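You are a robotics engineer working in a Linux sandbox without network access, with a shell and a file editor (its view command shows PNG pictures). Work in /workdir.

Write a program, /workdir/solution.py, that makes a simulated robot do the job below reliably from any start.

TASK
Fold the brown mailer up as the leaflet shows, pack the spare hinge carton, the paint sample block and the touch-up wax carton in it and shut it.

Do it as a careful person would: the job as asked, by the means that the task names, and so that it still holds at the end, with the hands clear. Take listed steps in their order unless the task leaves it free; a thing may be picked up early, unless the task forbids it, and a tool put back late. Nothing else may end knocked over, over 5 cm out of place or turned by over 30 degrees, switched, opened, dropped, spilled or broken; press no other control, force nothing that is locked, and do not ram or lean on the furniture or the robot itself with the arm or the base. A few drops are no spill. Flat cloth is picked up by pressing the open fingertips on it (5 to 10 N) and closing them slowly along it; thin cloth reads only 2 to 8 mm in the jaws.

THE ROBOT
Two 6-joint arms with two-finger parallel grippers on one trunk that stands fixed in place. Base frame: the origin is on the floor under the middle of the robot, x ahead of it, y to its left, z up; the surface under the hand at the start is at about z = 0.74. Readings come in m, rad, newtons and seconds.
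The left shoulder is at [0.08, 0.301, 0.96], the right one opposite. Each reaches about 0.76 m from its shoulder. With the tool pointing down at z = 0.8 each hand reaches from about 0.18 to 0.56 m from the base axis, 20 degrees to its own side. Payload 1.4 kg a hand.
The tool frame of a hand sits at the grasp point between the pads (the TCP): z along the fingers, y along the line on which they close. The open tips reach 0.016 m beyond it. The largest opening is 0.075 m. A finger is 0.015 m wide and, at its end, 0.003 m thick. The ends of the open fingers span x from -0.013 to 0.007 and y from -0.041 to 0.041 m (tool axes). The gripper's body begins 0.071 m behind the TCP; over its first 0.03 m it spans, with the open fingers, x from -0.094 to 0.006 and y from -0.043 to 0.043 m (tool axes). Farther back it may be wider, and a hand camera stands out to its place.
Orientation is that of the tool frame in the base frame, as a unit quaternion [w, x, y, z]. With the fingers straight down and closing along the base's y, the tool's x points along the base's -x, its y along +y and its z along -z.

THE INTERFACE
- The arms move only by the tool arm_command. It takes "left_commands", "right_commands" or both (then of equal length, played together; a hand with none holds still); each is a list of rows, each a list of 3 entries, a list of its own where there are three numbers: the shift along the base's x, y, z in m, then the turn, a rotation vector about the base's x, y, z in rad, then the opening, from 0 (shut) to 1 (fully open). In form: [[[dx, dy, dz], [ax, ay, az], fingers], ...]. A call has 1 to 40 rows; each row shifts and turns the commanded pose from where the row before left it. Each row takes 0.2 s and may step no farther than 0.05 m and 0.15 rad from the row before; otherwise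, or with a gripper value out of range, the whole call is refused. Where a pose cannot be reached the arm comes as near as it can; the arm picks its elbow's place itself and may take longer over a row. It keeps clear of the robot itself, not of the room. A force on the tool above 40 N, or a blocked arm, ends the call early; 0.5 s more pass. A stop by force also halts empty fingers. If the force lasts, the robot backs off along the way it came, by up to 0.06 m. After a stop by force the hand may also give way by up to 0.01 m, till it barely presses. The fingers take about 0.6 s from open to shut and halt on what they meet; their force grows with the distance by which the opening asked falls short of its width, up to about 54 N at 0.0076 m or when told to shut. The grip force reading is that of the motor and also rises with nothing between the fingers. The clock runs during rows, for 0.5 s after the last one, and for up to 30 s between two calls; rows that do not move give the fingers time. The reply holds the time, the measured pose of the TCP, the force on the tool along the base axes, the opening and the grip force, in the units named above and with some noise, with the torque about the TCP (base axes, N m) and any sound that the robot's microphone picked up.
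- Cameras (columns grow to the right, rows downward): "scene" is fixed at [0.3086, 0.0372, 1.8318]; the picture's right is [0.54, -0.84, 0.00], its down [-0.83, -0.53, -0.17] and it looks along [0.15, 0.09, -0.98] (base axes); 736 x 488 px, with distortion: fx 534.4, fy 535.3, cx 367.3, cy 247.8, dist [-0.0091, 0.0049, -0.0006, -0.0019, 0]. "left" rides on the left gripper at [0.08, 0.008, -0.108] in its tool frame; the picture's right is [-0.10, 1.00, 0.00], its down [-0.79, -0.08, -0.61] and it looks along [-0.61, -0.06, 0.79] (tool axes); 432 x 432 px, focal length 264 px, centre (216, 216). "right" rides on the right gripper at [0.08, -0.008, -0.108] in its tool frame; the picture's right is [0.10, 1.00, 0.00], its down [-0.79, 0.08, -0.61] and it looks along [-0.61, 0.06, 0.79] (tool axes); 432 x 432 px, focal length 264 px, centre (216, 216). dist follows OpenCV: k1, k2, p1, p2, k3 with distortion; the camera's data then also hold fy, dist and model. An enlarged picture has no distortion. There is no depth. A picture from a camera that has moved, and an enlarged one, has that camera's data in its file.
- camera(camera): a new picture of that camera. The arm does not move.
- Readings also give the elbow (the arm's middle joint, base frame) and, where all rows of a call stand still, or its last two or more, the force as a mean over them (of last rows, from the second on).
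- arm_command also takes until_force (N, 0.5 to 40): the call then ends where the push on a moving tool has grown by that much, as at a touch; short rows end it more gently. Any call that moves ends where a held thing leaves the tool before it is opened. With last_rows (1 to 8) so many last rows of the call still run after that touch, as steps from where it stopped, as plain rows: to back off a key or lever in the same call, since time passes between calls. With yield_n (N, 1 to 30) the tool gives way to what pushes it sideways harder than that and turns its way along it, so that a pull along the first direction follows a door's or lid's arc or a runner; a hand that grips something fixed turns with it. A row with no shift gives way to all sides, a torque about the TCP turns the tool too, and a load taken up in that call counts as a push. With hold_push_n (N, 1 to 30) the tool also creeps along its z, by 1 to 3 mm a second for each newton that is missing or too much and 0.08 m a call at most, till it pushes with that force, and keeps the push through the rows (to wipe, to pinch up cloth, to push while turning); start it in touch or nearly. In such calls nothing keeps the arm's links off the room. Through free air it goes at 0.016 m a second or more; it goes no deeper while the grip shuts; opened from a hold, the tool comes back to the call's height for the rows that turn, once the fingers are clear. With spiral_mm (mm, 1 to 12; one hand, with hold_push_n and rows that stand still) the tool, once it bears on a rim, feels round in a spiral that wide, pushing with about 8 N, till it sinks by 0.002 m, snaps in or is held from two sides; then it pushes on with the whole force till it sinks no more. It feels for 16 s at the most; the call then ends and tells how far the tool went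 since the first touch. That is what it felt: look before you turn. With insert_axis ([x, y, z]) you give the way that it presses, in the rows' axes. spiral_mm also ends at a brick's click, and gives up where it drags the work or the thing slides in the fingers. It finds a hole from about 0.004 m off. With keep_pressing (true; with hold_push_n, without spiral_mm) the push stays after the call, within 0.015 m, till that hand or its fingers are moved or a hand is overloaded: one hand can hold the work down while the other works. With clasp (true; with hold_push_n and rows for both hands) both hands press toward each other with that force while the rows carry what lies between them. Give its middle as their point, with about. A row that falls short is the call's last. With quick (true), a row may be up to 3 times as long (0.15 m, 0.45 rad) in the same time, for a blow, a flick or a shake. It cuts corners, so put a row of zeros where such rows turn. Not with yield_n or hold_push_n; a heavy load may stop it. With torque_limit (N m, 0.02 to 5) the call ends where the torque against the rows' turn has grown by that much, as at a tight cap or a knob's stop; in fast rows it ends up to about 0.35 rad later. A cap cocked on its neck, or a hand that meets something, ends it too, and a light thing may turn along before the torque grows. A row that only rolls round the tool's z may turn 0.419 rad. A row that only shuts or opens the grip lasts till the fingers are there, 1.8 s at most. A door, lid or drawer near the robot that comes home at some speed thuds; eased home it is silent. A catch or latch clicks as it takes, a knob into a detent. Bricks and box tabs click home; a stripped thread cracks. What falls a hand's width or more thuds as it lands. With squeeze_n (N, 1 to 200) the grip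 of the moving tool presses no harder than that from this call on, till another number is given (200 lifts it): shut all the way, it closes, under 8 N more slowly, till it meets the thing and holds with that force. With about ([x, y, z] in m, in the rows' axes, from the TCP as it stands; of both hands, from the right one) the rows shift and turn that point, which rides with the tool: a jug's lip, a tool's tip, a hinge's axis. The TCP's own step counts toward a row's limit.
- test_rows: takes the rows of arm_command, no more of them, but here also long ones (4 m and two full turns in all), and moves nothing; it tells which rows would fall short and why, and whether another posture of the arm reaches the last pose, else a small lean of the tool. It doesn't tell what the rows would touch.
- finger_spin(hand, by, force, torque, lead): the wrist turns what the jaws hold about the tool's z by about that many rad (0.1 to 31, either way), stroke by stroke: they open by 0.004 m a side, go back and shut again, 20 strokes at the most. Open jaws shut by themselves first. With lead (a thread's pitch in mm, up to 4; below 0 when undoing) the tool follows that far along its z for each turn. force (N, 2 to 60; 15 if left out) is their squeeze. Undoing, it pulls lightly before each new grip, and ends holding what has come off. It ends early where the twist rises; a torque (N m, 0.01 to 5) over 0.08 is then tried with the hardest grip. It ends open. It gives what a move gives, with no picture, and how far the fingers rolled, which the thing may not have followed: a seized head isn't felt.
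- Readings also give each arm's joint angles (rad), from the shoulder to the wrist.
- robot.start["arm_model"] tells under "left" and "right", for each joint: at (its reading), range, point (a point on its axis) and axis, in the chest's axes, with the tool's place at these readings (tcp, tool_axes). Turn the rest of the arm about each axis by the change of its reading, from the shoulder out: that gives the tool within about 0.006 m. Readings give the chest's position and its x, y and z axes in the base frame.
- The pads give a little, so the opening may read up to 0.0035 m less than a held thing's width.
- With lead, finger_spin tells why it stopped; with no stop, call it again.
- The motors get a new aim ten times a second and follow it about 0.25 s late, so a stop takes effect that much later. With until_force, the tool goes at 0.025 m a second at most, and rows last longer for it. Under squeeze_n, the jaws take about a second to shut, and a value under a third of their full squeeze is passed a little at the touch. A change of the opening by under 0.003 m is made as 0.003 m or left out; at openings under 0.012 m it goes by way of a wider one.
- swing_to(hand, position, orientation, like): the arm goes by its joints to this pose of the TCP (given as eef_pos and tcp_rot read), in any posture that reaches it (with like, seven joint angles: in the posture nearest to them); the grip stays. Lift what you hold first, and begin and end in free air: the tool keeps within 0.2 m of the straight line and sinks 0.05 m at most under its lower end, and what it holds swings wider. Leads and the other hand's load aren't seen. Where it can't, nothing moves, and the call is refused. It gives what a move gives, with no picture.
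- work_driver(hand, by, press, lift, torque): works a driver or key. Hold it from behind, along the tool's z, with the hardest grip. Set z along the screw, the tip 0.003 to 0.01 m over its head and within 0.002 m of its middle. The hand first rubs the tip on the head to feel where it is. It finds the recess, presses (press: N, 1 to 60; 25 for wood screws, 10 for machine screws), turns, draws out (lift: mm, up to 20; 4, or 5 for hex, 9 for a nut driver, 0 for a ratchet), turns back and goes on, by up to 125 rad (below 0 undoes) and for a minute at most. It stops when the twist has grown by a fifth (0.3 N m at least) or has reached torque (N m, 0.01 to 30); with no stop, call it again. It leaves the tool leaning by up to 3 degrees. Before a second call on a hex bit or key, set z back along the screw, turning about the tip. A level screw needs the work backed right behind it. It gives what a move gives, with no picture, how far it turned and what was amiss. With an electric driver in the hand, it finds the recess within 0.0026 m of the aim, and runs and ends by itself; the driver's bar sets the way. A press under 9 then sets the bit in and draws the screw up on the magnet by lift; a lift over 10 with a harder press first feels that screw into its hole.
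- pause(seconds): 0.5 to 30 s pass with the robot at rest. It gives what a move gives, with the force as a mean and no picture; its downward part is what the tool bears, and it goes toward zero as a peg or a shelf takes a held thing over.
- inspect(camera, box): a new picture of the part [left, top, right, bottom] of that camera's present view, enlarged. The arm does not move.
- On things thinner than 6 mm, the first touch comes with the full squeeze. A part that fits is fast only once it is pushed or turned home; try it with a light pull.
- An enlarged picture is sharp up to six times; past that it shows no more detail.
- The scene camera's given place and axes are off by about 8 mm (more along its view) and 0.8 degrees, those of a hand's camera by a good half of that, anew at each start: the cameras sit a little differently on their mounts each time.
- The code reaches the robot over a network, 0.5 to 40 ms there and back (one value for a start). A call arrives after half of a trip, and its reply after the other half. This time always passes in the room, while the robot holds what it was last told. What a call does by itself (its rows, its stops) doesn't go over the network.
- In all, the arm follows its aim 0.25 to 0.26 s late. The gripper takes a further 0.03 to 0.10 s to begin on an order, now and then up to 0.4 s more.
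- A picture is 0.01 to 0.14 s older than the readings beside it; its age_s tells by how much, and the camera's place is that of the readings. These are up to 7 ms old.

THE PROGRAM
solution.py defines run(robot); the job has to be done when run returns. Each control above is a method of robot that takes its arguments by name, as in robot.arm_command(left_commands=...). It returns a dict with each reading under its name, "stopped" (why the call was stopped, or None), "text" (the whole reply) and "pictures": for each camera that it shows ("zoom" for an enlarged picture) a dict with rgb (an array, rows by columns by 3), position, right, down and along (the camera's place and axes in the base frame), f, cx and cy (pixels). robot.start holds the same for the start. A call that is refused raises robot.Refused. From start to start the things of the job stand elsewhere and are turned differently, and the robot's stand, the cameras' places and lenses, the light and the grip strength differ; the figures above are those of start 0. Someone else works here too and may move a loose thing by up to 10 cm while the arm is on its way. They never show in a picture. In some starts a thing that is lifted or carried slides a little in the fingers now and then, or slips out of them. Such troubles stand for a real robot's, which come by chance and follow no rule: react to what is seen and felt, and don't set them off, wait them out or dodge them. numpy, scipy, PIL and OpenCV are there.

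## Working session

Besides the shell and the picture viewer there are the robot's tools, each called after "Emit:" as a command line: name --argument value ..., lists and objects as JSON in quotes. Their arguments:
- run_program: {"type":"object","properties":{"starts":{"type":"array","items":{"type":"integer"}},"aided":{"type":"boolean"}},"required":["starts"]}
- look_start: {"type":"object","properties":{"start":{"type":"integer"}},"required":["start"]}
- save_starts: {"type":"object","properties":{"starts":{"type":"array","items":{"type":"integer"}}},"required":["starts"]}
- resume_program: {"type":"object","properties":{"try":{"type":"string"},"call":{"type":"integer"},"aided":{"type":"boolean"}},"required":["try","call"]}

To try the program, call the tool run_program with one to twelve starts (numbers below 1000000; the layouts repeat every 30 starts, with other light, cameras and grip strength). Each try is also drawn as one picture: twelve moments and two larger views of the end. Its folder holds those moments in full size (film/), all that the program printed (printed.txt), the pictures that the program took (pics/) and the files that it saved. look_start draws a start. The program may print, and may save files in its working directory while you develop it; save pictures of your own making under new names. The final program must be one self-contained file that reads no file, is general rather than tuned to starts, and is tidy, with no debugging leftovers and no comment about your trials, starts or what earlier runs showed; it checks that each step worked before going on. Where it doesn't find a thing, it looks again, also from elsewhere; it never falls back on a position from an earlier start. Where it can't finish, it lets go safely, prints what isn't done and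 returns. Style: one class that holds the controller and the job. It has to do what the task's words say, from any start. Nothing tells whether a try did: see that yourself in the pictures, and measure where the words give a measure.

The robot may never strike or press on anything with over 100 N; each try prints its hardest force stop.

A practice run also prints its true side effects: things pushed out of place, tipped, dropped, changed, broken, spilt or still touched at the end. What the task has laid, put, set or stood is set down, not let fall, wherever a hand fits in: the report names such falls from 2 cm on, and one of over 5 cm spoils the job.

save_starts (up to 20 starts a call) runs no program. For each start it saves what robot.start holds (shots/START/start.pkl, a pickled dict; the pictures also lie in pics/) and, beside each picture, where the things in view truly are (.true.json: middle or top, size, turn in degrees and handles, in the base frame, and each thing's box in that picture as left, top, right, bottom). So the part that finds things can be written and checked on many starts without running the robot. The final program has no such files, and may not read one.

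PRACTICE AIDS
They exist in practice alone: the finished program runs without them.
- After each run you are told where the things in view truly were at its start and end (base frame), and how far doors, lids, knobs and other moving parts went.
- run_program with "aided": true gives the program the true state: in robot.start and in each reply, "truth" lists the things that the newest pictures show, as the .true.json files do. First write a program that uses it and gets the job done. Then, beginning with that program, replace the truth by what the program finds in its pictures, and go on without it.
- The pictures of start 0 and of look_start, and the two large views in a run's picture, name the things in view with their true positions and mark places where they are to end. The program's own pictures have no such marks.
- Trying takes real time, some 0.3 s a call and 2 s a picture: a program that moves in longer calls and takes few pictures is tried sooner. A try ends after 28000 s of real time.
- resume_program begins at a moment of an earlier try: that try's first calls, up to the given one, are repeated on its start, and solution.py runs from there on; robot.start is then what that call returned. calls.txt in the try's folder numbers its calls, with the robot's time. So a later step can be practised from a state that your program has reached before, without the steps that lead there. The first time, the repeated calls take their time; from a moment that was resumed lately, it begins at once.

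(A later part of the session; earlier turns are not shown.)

Emit:
resume_program --try "043_start16" --call 36 --aided true

```text
start 16: the program ran to its end; ended at 348 s after 132 calls; force stops 0; side effects: spares is still touched; spares right side is still touched; spares right inner is still touched; picture: runs/082_start16/film.png
truly, at the start (base frame, m): brown mailer middle [0.429, -0.071, 0.741], turned 0.0 degrees; spare hinge carton middle [0.408, 0.501, 0.75], turned -63.0 degrees; brown mailer inside top [0.429, -0.067, 0.743], turned 0.0 degrees; paint sample block middle [0.252, 0.528, 0.748], turned -93.0 degrees; touch-up wax carton middle [0.399, -0.301, 0.749], turned 15.0 degrees; brown mailer left wall top middle [0.257, -0.071, 0.741], turned to 0.0 degrees (shut 90.0, open 0.0); brown mailer left outer wall middle [0.293, -0.071, 0.741], turned to 0.0 degrees (shut 90.0, open 0.0); brown mailer left inner wall middle [0.222, -0.071, 0.741], turned to 0.0 degrees (shut 90.0, open 0.0); brown mailer left back ear middle [0.301, 0.021, 0.741], turned to 0.0 degrees (shut 90.0, open 0.0); brown mailer left front ear middle [0.302, -0.164, 0.741], turned to -0.0 degrees (shut 90.0, open 0.0); brown mailer back wall middle [0.429, 0.023, 0.741], turned to -0.0 degrees (shut 90.0, open 0.0); brown mailer left lid wing middle [0.312, 0.116, 0.741], turned to 0.0 degrees (shut 90.0, open 0.0); brown mailer front wall middle [0.429, -0.165, 0.741], turned to 0.0 degrees (shut 90.0, open 0.0); brown mailer lid middle [0.429, 0.115, 0.741], turned to -0.0 degrees (shut 90.0, open 0.0); brown mailer right outer wall middle [0.565, -0.071, 0.741], turned to 0.0 degrees (shut 90.0, open 0.0); brown mailer right back ear middle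 [0.556, 0.022, 0.741], turned to 0.0 degrees (shut 90.0, open 0.0)
truly, at the end (base frame, m): brown mailer middle [0.403, 0.003, 0.741], turned -88.0 degrees; spare hinge carton middle [0.408, 0.501, 0.75], turned -63.0 degrees; brown mailer inside top [0.407, 0.003, 0.743], turned -88.0 degrees; paint sample block middle [0.252, 0.528, 0.748], turned -93.0 degrees; brown mailer right inner wall middle [0.407, -0.078, 0.781], turned to 73.8 degrees (shut 90.0, open 0.0); brown mailer right front ear middle [0.372, -0.098, 0.774], turned to 89.5 degrees (shut 90.0, open 0.0); brown mailer right outer wall middle [0.408, -0.1, 0.774], turned to 89.1 degrees (shut 90.0, open 0.0); brown mailer right wall top middle [0.408, -0.098, 0.807], turned to 75.4 degrees (shut 90.0, open 0.0); brown mailer front wall middle [0.34, 0.001, 0.774], turned to 87.2 degrees (shut 90.0, open 0.0); brown mailer right back ear middle [0.446, -0.095, 0.776], turned to 90.7 degrees (shut 90.0, open 0.0); brown mailer left front ear middle [0.364, 0.102, 0.774], turned to 89.9 degrees (shut 90.0, open 0.0); brown mailer back wall middle [0.469, 0.006, 0.774], turned to 82.5 degrees (shut 90.0, open 0.0); brown mailer left back ear middle [0.438, 0.109, 0.776], turned to 80.3 degrees (shut 90.0, open 0.0); brown mailer left outer wall middle [0.398, 0.139, 0.742], turned to 0.6 degrees (shut 90.0, open 0.0); brown mailer right lid wing middle [0.489, -0.11, 0.866], turned to -0.0 degrees (shut 90.0, open 0.0); brown mailer left wall top middle [0.396, 0.175, 0.742], turned to 0.0 degrees (shut 90.0, open 0.0)
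truly, parts that move: brown mailer left wall top turns from 90 (shut) to 0 (open) degrees: 0 at the start, 0 to 0 on the way, 0 at the end; brown mailer left outer wall turns from 90 (shut) to 0 (open) degrees: 0 at the start, 0 to 1.5 on the way, 0.6 at the end; brown mailer left inner wall turns from 90 (shut) to 0 (open) degrees: 0 at the start, 0 to 0 on the way, 0 at the end; brown mailer left back ear turns from 90 (shut) to 0 (open) degrees: 0 at the start, -28.9 to 143 on the way, 80.3 at the end; brown mailer left front ear turns from 90 (shut) to 0 (open) degrees: -0 at the start, -25.1 to 169.3 on the way, 89.9 at the end; brown mailer back wall turns from 90 (shut) to 0 (open) degrees: -0 at the start, -0 to 148.3 on the way, 82.5 at the end; brown mailer left lid wing turns from 90 (shut) to 0 (open) degrees: 0 at the start, 0 to 0.2 on the way, 0.2 at the end; brown mailer front wall turns from 90 (shut) to 0 (open) degrees: 0 at the start, 0 to 147 on the way, 87.2 at the end
] F[-2 -3  1] w2.4 BW=79 FW=88 LBE=-13.4 LFE=-10.7 LOW=1.5 L=-1.6 RBE=-13.4 @403,-4,744/-92 t1
free[169.9] r: e[0 1 0] F[ 0  0 -2] BW=79 FW=88 LFE=-10.7 L=-1.6 RBE=-13.4 TF=-1.3 @404,-4,741/-92
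hold[180.3] l: e[-1  0 -1] F[-3  3 17] BW=79 FW=88 LBE=-13.4 LFE=-10.7 LOW=0.5 L=-1.6 RFE=-10.8 @404,-4,741/-92
BW=78 FW=88 LBE=-13.3 LFE=-10.7 LOW=0.5 RBE=154 RFE=-10.8 @404,-4,741/-92
earback[207.9] r: e[0 0 0] F[-1  1 -1] BW=78 FW=88 LBE=-13.3 LFE=-10.7 LOW=0.5 RBE=92 RFE=-10.8 @404,-4,741/-92
earback[227.3] r: e[-6  1 -1] F[ 2  1 -2] BW=78 FW=76 LBE=-13.3 LFE=-10.7 LOW=0.5 RBE=92 RFE=86 @404,-4,741/-92
BW=78 FW=76 LBE=-13.3 LFE=-10.7 LOW=0.5 RBE=92 RFE=86 @404,-4,741/-92
hold[240.5] r: e[-2  4  4] F[-2  0 20] BW=78 FW=76 LFE=-10.7 LOW=0.5 L=-1.6 RBE=92 RFE=86 @404,-4,741/-92
BW=72 FW=76 LBE=138 LFE=-10.7 LOW=0.5 RBE=92 RFE=86 @404,-4,741/-92
earback[268.2] l: e[ 1  1 -1] F[-2  0  0] BW=72 FW=76 LBE=80 LFE=-10.7 LOW=0.5 RBE=92 RFE=86 @404,-4,741/-92
earback[287.8] l: e[-3 -1 -2] F[ 3 -1 -2] BW=72 FW=75 LBE=80 LFE=90 LOW=0.5 RBE=92 RFE=86 @404,-4,741/-92
BW=72 FW=75 LBE=80 LFE=90 LOW=0.5 RBE=92 RFE=86 @404,-4,741/-92
wallup BW=91 FW=75 LBE=80 LFE=90 LOW=0.5 L=-6.8 RBE=92 RFE=86 @404,-4,741/-92
walloff[300.4] l: e[-2  0  0] F[ 2  2 -2] BW=88 FW=75 LBE=80 LOW=0.5 RBE=92 RFE=86 @404,-4,741/-92
pinch[316.3] l: e[ 1  3 -3] F[0 1 3] w2.7 BW=86 FW=85 LBE=80 LFE=90 L=-3.1 RBE=92 RFE=86 @397,0,741/-88
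up[318.2] l: e[ 1  1 -3] F[-1  0 -3] w2.7 BW=82 FW=71 LBE=80 LFE=90 L=-3.1 RBE=92 RFE=86 @406,-5,757/-89 t15
under[323.1] r: e[-6 -1 -9] F[ 3 -3 -2] BW=81 FW=72 LBE=80 LFE=90 RBE=92 RFE=86 ROW=0.7 @404,0,758/-88 t14
down[325.0] l: e[ 2  6 -2] F[-4  4  2] w3.2 BW=81 FW=92 LBE=80 LFE=90 RBE=92 RFE=86 RIW=3.4 ROW=5.5 RWT=3.8 @403,1,742/-88 t1
open[327.4] l: e[ 3 -2 -3] F[ 0  0 -2] BW=81 FW=88 LBE=80 LFE=90 LOW=0.3 L=-3.0 RBE=92 RFE=86 RIW=3.4 ROW=4.9 RWT=3.6 @403,2,743/-88 t1
hold[335.0] l: e[-2  1 -2] F[-2  2 19] BW=81 FW=88 LBE=80 LFE=90 LOW=0.6 RBE=92 RFE=86 RIW=3.2 ROW=6.2 RWT=3.5 @403,3,741/-88
wall60 [338.2] O=55.3 T=8.4 I=7.5 FW=87.7 BW=81.0 FE=85.7 BE=91.5 t 0 [ 4 -2 -1] w50.0 [-2  5  4]
wall90 [340.3] O=81.1 T=7.3 I=6.6 FW=87.2 BW=81.0 FE=88.6 BE=91.5 t 0 [ 3 -2 -2] w50.0 [-6  1 -3]
over [342.9] O=90.2 T=59.1 I=13.3 FW=87.2 BW=81.1 FE=89.7 BE=92.1 t 0 [4 1 2] w50.2 [-8  5 -2]
down [345.8] O=90.4 T=76.2 I=48.6 FW=87.2 BW=82.2 FE=90.0 BE=94.4 t 0 [-3 -4  4] w39.4 [-4 12  0]
down2 [347.9] O=89.2 T=75.4 I=73.8 FW=87.2 BW=82.5 FE=89.5 BE=90.7 t 0 [-2 -2  3] w36.6 [-8 11 -6]
```

```bash
cd /workdir; ls; ls dev; wc -l dev/*.py | tail -50
```

```text
dev
pics
runs
shots
solution.py
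start0
dry.py
e1.py
e2.py
e3.py
e4.py
e5.py
e6.py
e7.py
e8.py
e9.py
f1.py
f2.py
g1.py
g2.py
g3.py
g4.py
g5.py
g6.py
g7.py
g8.py
geo.py
h1.py
h10.py
h11.py
h12.py
h13.py
h14.py
h15.py
h2.py
h3.py
h4.py
h5.py
h6.py
h7.py
h8.py
h9.py
i1.py
i2.py
j1.py
j2.py
j3.py
j4.py
j5.py
lib.py
mk.sh
mont.py
opt.py
plot.py
prims.py
util.py
   53 dev/dry.py
   13 dev/e1.py
   18 dev/e2.py
   12 dev/e3.py
   12 dev/e4.py
   11 dev/e5.py
   23 dev/e6.py
   17 dev/e7.py
   21 dev/e8.py
   16 dev/e9.py
   25 dev/f1.py
   20 dev/f2.py
   13 dev/g1.py
   27 dev/g2.py
   23 dev/g3.py
   28 dev/g4.py
   12 dev/g5.py
   16 dev/g6.py
   20 dev/g7.py
    8 dev/g8.py
   55 dev/geo.py
    6 dev/h1.py
   14 dev/h10.py
   12 dev/h11.py
   10 dev/h12.py
   12 dev/h13.py
   13 dev/h14.py
   13 dev/h15.py
    5 dev/h2.py
    9 dev/h3.py
   10 dev/h4.py
    7 dev/h5.py
   17 dev/h6.py
    7 dev/h7.py
    9 dev/h8.py
    7 dev/h9.py
   10 dev/i1.py
    7 dev/i2.py
   11 dev/j1.py
   16 dev/j2.py
    9 dev/j3.py
    8 dev/j4.py
   19 dev/j5.py
  183 dev/lib.py
   18 dev/mont.py
   29 dev/opt.py
   14 dev/plot.py
  513 dev/prims.py
   14 dev/util.py
 1445 total
```

```bash
cd /workdir; cat dev/lib.py
```

```text
import numpy as np, cv2, json, pickle, math
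from scipy.spatial.transform import Rotation as Rot
np.set_printoptions(precision=4,suppress=True,linewidth=200)
def rv(v): return Rot.from_rotvec(v).as_matrix()
def lg(R): return Rot.from_matrix(R).as_rotvec()
def qm(q): return Rot.from_quat([q[1],q[2],q[3],q[0]]).as_matrix()
def unit(v):
    v=np.asarray(v,float); return v/np.linalg.norm(v)
def frame(z,x=None,y=None):
    z=unit(z)
    if x is not None:
        x=unit(np.asarray(x,float)-z*(z@np.asarray(x,float))); y=np.cross(z,x)
    else:
        y=unit(np.asarray(y,float)-z*(z@np.asarray(y,float))); x=np.cross(y,z)
    return np.stack([x,y,z],1)
DOWN=frame([0,0,-1],x=[-1,0,0])
D=np.radians
class Halt(Exception): pass
class Arm:
    def __init__(s,m,chest=(0,0,0.96)):
        s.idx=[0,1,3,4,5,6]
        s.at=np.array(m['at'])[s.idx]; s.rng=np.array(m['range'])[s.idx]
        s.pt=np.array(m['point'])[s.idx]+chest; s.ax=np.array([unit(a) for a in np.array(m['axis'])[s.idx]])
        s.tcp=np.array(m['tcp'])+chest; s.R=Rot.from_matrix(np.array(m['tool_axes']).T).as_matrix()
    def fk(s,q):
        R=np.eye(3); t=np.zeros(3); P=[];A=[]
        for i in range(6):
            p=R@s.pt[i]+t; a=R@s.ax[i]; P.append(p);A.append(a)
            Q=cv2.Rodrigues(a*(q[i]-s.at[i]))[0]; R=Q@R; t=Q@(t-p)+p
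        return R@s.tcp+t,R@s.R,np.array(P),np.array(A)
    def ik(s,p,R,q=None,n=60):
        q=np.array(s.at if q is None else q,float)
        for _ in range(n):
            p0,R0,P,A=s.fk(q); e=np.r_[p-p0,0.2*cv2.Rodrigues(R@R0.T)[0].ravel()]
            if np.linalg.norm(e)<1e-4: break
            J=np.r_[np.cross(A,p0-P).T,0.2*A.T]
            d=np.linalg.solve(J.T@J+1e-4*np.eye(6),J.T@e); d*=min(1,0.4/np.abs(d).max())
            q=np.clip(q+d,s.rng[:,0],s.rng[:,1])
        return q,np.linalg.norm(e)
class Bot:
    def __init__(s,robot):
        s.robot=robot; s.r=robot.start; s.T={}; s.take(robot.start)
        s.cmd={h:s.pose(h) for h in('left','right')}
        s.g={h:min(1,s.r[h+'_gripper_width']/0.075) for h in('left','right')}
    def take(s,r):
        if 'left_eef_pos' in r: s.r=r
        s.seen=set()
        for t in r.get('truth') or []: s.T[t['name'].replace('brown mailer ','')]=t; s.seen.add(t['name'].replace('brown mailer ',''))
        return r
    def pose(s,h): return np.array(s.r[h+'_eef_pos']),qm(s.r[h+'_tcp_rot'])
    def force(s,h): return np.array(s.r.get(h+'_mean force',s.r[h+'_wrist_force']))
    def angles(s):
        ab=lambda n:''.join(w[0] for w in n.split()).upper()
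        m=s.T.get('brown mailer',{})
        return ' '.join(f"{ab(n)}={t['now']:.{0 if t['now']>9 else 1}f}" for n,t in sorted(s.T.items()) if 'now' in t and n in s.seen and abs(t['now'])>0.25)+" @%d,%d,%d/%d"%(*(1000*np.array(m['centre'])).round(),m['yaw'])+(f" t{m['tilt']}" if m['tilt'] else '')
    def go(s,left=None,right=None,v=0.03,w=0.12,hold=0,log=None,**kw):
        """each path: list of (pos,R,grip), None keeps"""
        paths={h:p if isinstance(p,list) else [p] for h,p in(('left',left),('right',right)) if p is not None}
        n=max(len(p) for p in paths.values()); rows={h:[] for h in paths}
        for i in range(n):
            seg={}
            for h,p in paths.items():
                a,b,g=p[i] if i<len(p) else (None,None,None)
                p0,R0=s.cmd[h]; a=p0 if a is None else np.array(a,float); b=R0 if b is None else b
                seg[h]=(a-p0,lg(b@R0.T),s.g[h] if g is None else g); s.cmd[h]=(a,b); s.g[h]=seg[h][2]
            k=max(1,max(math.ceil(max(np.linalg.norm(d)/v,np.linalg.norm(r)/w)-1e-6) for d,r,g in seg.values()))
            for h,(d,r,g) in seg.items(): rows[h]+=[[(np.round(d*(j+1)/k,4)-np.round(d*j/k,4)).tolist(),(np.round(r*(j+1)/k,4)-np.round(r*j/k,4)).tolist(),float(g)] for j in range(k)]
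        for h in rows: rows[h]+=[[[0,0,0],[0,0,0],float(s.g[h])]]*hold
        N=len(next(iter(rows.values())))
        i=0; fix={}
        while i<N:
            part={h:[list(y) for y in x[i:i+40]] for h,x in rows.items()}
            m=3 if fix else 0
            for h,(d,a) in fix.items(): part[h]=([[np.round(d/3,4).tolist(),np.round(a/3,4).tolist(),part[h][0][2]]]*3+part[h])[:40]
            k=len(next(iter(part.values())))-m; fix={}
            r=s.take(s.robot.arm_command(**{h+'_commands':x for h,x in part.items()},**kw))
            odd={k:x for k,x in r.items() if isinstance(x,str) and k not in('text','stopped')}
            if r['stopped'] and 'held thing' in r['stopped']:
                j=max(i,i-m+int(r['stopped'].split('row ')[1].split()[0])); print('(held-stop at',j,'of',N,')'); j=min(j,N-1)
                for h in rows:
                    p,R=s.cmd[h]
                    for d,a,g in rows[h][:j-1:-1] if j else rows[h][::-1]: p=p-d; R=rv(-np.array(a))@R
                    fix[h]=(p-s.pose(h)[0],lg(R@s.pose(h)[1].T))
                i=j; continue
            if odd: print('NOTE',odd)
            if r['stopped'] or any('reach' in k for k in odd):
                print('STOP',r['stopped'])
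                if 'until_force' not in kw: raise Halt()
                for h in rows: s.cmd[h]=s.pose(h)
                break
            i+=k
        if log is not None:
            print(log,'t=%.1f'%r['time'],*[f"{h[0]}: p{s.pose(h)[0]} e{np.round(1000*(s.pose(h)[0]-s.cmd[h][0]),1)} a{np.round(np.degrees(lg(s.pose(h)[1]@s.cmd[h][1].T)),1)} F{s.force(h)} w{r[h+'_gripper_width']}" for h in rows],s.angles() if s.T else '')
        return r
    def cam(s,c):
        return s.take(s.robot.camera(camera=c))['pictures'][c]
    def zoom(s,X,half=0.15,c='scene',pic=None):
        p=pic or s.__dict__.get('scene') or s.cam('scene')
        if c=='scene': s.scene=p
        d=np.array(X)-p['position']; z=d@p['along']; u=p['cx']+p['f']*(d@p['right'])/z; v=p['cy']+p['f']*(d@p['down'])/z; k=p['f']*half/z
        H,W=p['rgb'].shape[:2]
        return s.take(s.robot.inspect(camera=c,box=[int(max(0,u-k)),int(max(0,v-k)),int(min(W,u+k)),int(min(H,v+k))]))['pictures']['zoom']
KP=np.array([80,80,80,10,10,10.]); DB=np.array([0.006,0.02,0.016,0.013,0.011,0.010])
Z=np.array([0,0,1.]); TIP=0.016
def model(robot):
    if 'arm_model' in robot.start: return robot.start['arm_model']
    return pickle.load(open('/workdir/shots/0/start.pkl','rb'))['arm_model']
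class W:
    """way point of the finger tips"""
    def __init__(s,p=None,R=None,g=None,F=(0,0,0),n=None): s.p,s.R,s.g,s.F,s.n=p,R,g,np.array(F,float),n
class Rob(Bot):
    def __init__(s,robot):
        super().__init__(robot); s.A={h:Arm(model(robot)[h]) for h in('left','right')}
        s.q={h:s.joints(h) for h in s.A}; s.fr={h:np.zeros(6) for h in s.A}
        s.goal={h:W(s.tip(h),s.pose(h)[1],s.g[h]) for h in s.A}; s.off={h:np.zeros(3) for h in s.A}
        s.snaps={}; s.mem={}
    def restore(s,run):
        import glob
        ss=pickle.load(open(glob.glob('/workdir/runs/%03d_*/snaps.pkl'%run)[0],'rb'))
        t=s.robot.start['time']; key=max(k for k in ss if k<=t+0.02); print('resume at',t,key)
        s.snaps={k:v for k,v in ss.items() if k<=key}; T=s.T
        s.__dict__.update(ss[key]); s.T.update(T)
        s.goal={h:W(*w) for h,w in s.goal.items()}
    def snap(s):
        import copy
        return copy.deepcopy({'q':s.q,'fr':s.fr,'cmd':s.cmd,'g':s.g,'off':s.off,'T':s.T,'mem':s.mem,'goal':{h:(w.p,w.R,w.g,w.F) for h,w in s.goal.items()}})
    def joints(s,h): return np.array(s.r[h+'_joint angles'])[s.A[h].idx]
    def tip(s,h): p,R=s.pose(h); return p+TIP*R[:,2]
    def play(s,left=None,right=None,v=0.025,w=0.1,hold=0,log=None,**kw):
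        paths={h:p if isinstance(p,list) else [p] for h,p in(('left',left),('right',right)) if p is not None}
        pts={h:[] for h in paths}
        for i in range(max(len(p) for p in paths.values())):
            seg={}; k=1
            for h,p in paths.items():
                a=s.goal[h]; b=p[i] if i<len(p) else a
                b=W(a.p if b.p is None else np.array(b.p,float),a.R if b.R is None else b.R,a.g if b.g is None else b.g,b.F,b.n if i<len(p) else None)
                seg[h]=(a,b,lg(b.R@a.R.T)); s.goal[h]=b
                k=max(k,b.n or math.ceil(max(np.linalg.norm(b.p-a.p)/v,np.linalg.norm(seg[h][2])/w)-1e-6))
            for h,(a,b,r) in seg.items():
                for t in np.arange(1,k+1)/k: pts[h].append((a.p+t*(b.p-a.p),rv(t*r)@a.R,b.g,a.F+t*(b.F-a.F)))
        cm={}; qs={h:[] for h in pts}
        for h in pts:
            A=s.A[h]; cm[h]=[]; worst=0; tight=(9,0)
            for p,R,g,F in pts[h]:
                p=p+s.off[h]
                q,e=A.ik(p-TIP*R[:,2],R,s.q[h])
                if e>worst: worst=e; bad=(q,p,R[:,2])
                s.fr[h]=np.clip(s.fr[h]+(q-s.q[h])/0.002,-1,1); s.q[h]=q; qs[h].append((q,g))
                _,_,P,Ax=A.fk(q); pf=p+s.mem.get('at',{}).get(h,0)*R[:,2]; c=p+R@[0.088,0,-0.136]
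                if max(c[0]-0.195,c[2]-0.9)<0 or p[0]<0.23: tight=min(tight,(-1,round(c[0],3)))
                qc=q+DB*s.fr[h]+(np.cross(Ax,pf-P)@F)/KP
                mg=np.minimum(qc-A.rng[:,0],A.rng[:,1]-qc); tight=min(tight,(round(mg.min(),2),int(mg.argmin())))
                qc=np.clip(qc,A.rng[:,0]+0.003,A.rng[:,1]-0.003)
                cm[h].append(A.fk(qc)[:2]+(g,))
            if tight[0]<0.06: print('IKtight',log,h,*tight)
            if worst>0.003: print('IK',log,h,round(worst,3),*bad); raise Halt()
        if hasattr(s,'check'): s.check(s,qs,log)
        r=s.go(**cm,v=0.049,w=0.149,hold=hold,**kw)
        s.snaps[r['time']]=s.snap(); pickle.dump(s.snaps,open('snaps.pkl','wb'))
        if log is not None: log='%s[%.1f]'%(log,r['time'])
        if log is not None:
            print(log,*[f"{h[0]}: e{np.round(1000*(s.tip(h)-s.goal[h].p-s.off[h])).astype(int)} F{s.force(h).round().astype(int)}"+(f" w{r[h+'_gripper_width']*1000:.1f}" if s.g[h]<0.3 and r[h+'_gripper_width']>0.001 else '') for h in pts],s.angles() if s.T else '')
        return r

def run(robot):
    try: main(robot)
    except Halt: print('halted')

def boxframe(b):
    m=b.T['brown mailer']; a=D(m['yaw']); U=np.array([np.cos(a),np.sin(a),0]); V=np.array([-np.sin(a),np.cos(a),0]); C=np.array(m['centre'][:2]+[0.74])
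    return U,V,(lambda u,v,z: C+u*U+v*V+z*Z)
def lean(d,a,x):
    return frame(-Z*np.cos(D(a))-unit(d)*np.sin(D(a)),x=x)
def shift_item(b,h,name,to):
    t=b.T[name]; a=D(t['yaw']); x=np.array([np.cos(a),np.sin(a),0]); base=np.array([0.06,0.3 if h=='left' else -0.3,0])
    c=np.array(t['centre'][:2]+[0.745])
    if x@(base-c)<0: x=-x
    R=frame(-Z,x=x); to=np.array([*to,0.745])
    b.play(**{h:[W(c+0.05*Z,R,1)]}); b.play(**{h:[W(c),W(g=0,n=6)]},v=0.01,squeeze_n=8,log='grip')
    b.play(**{h:[W(c+0.012*Z),W(to+0.012*Z),W(to),W(g=1,n=4),W(to+0.08*Z)]},v=0.015,log='put')

def expect(b,skip='',**ang):
    b.mem['skip']=skip; b.mem.setdefault('ang',{}).update(ang)
```

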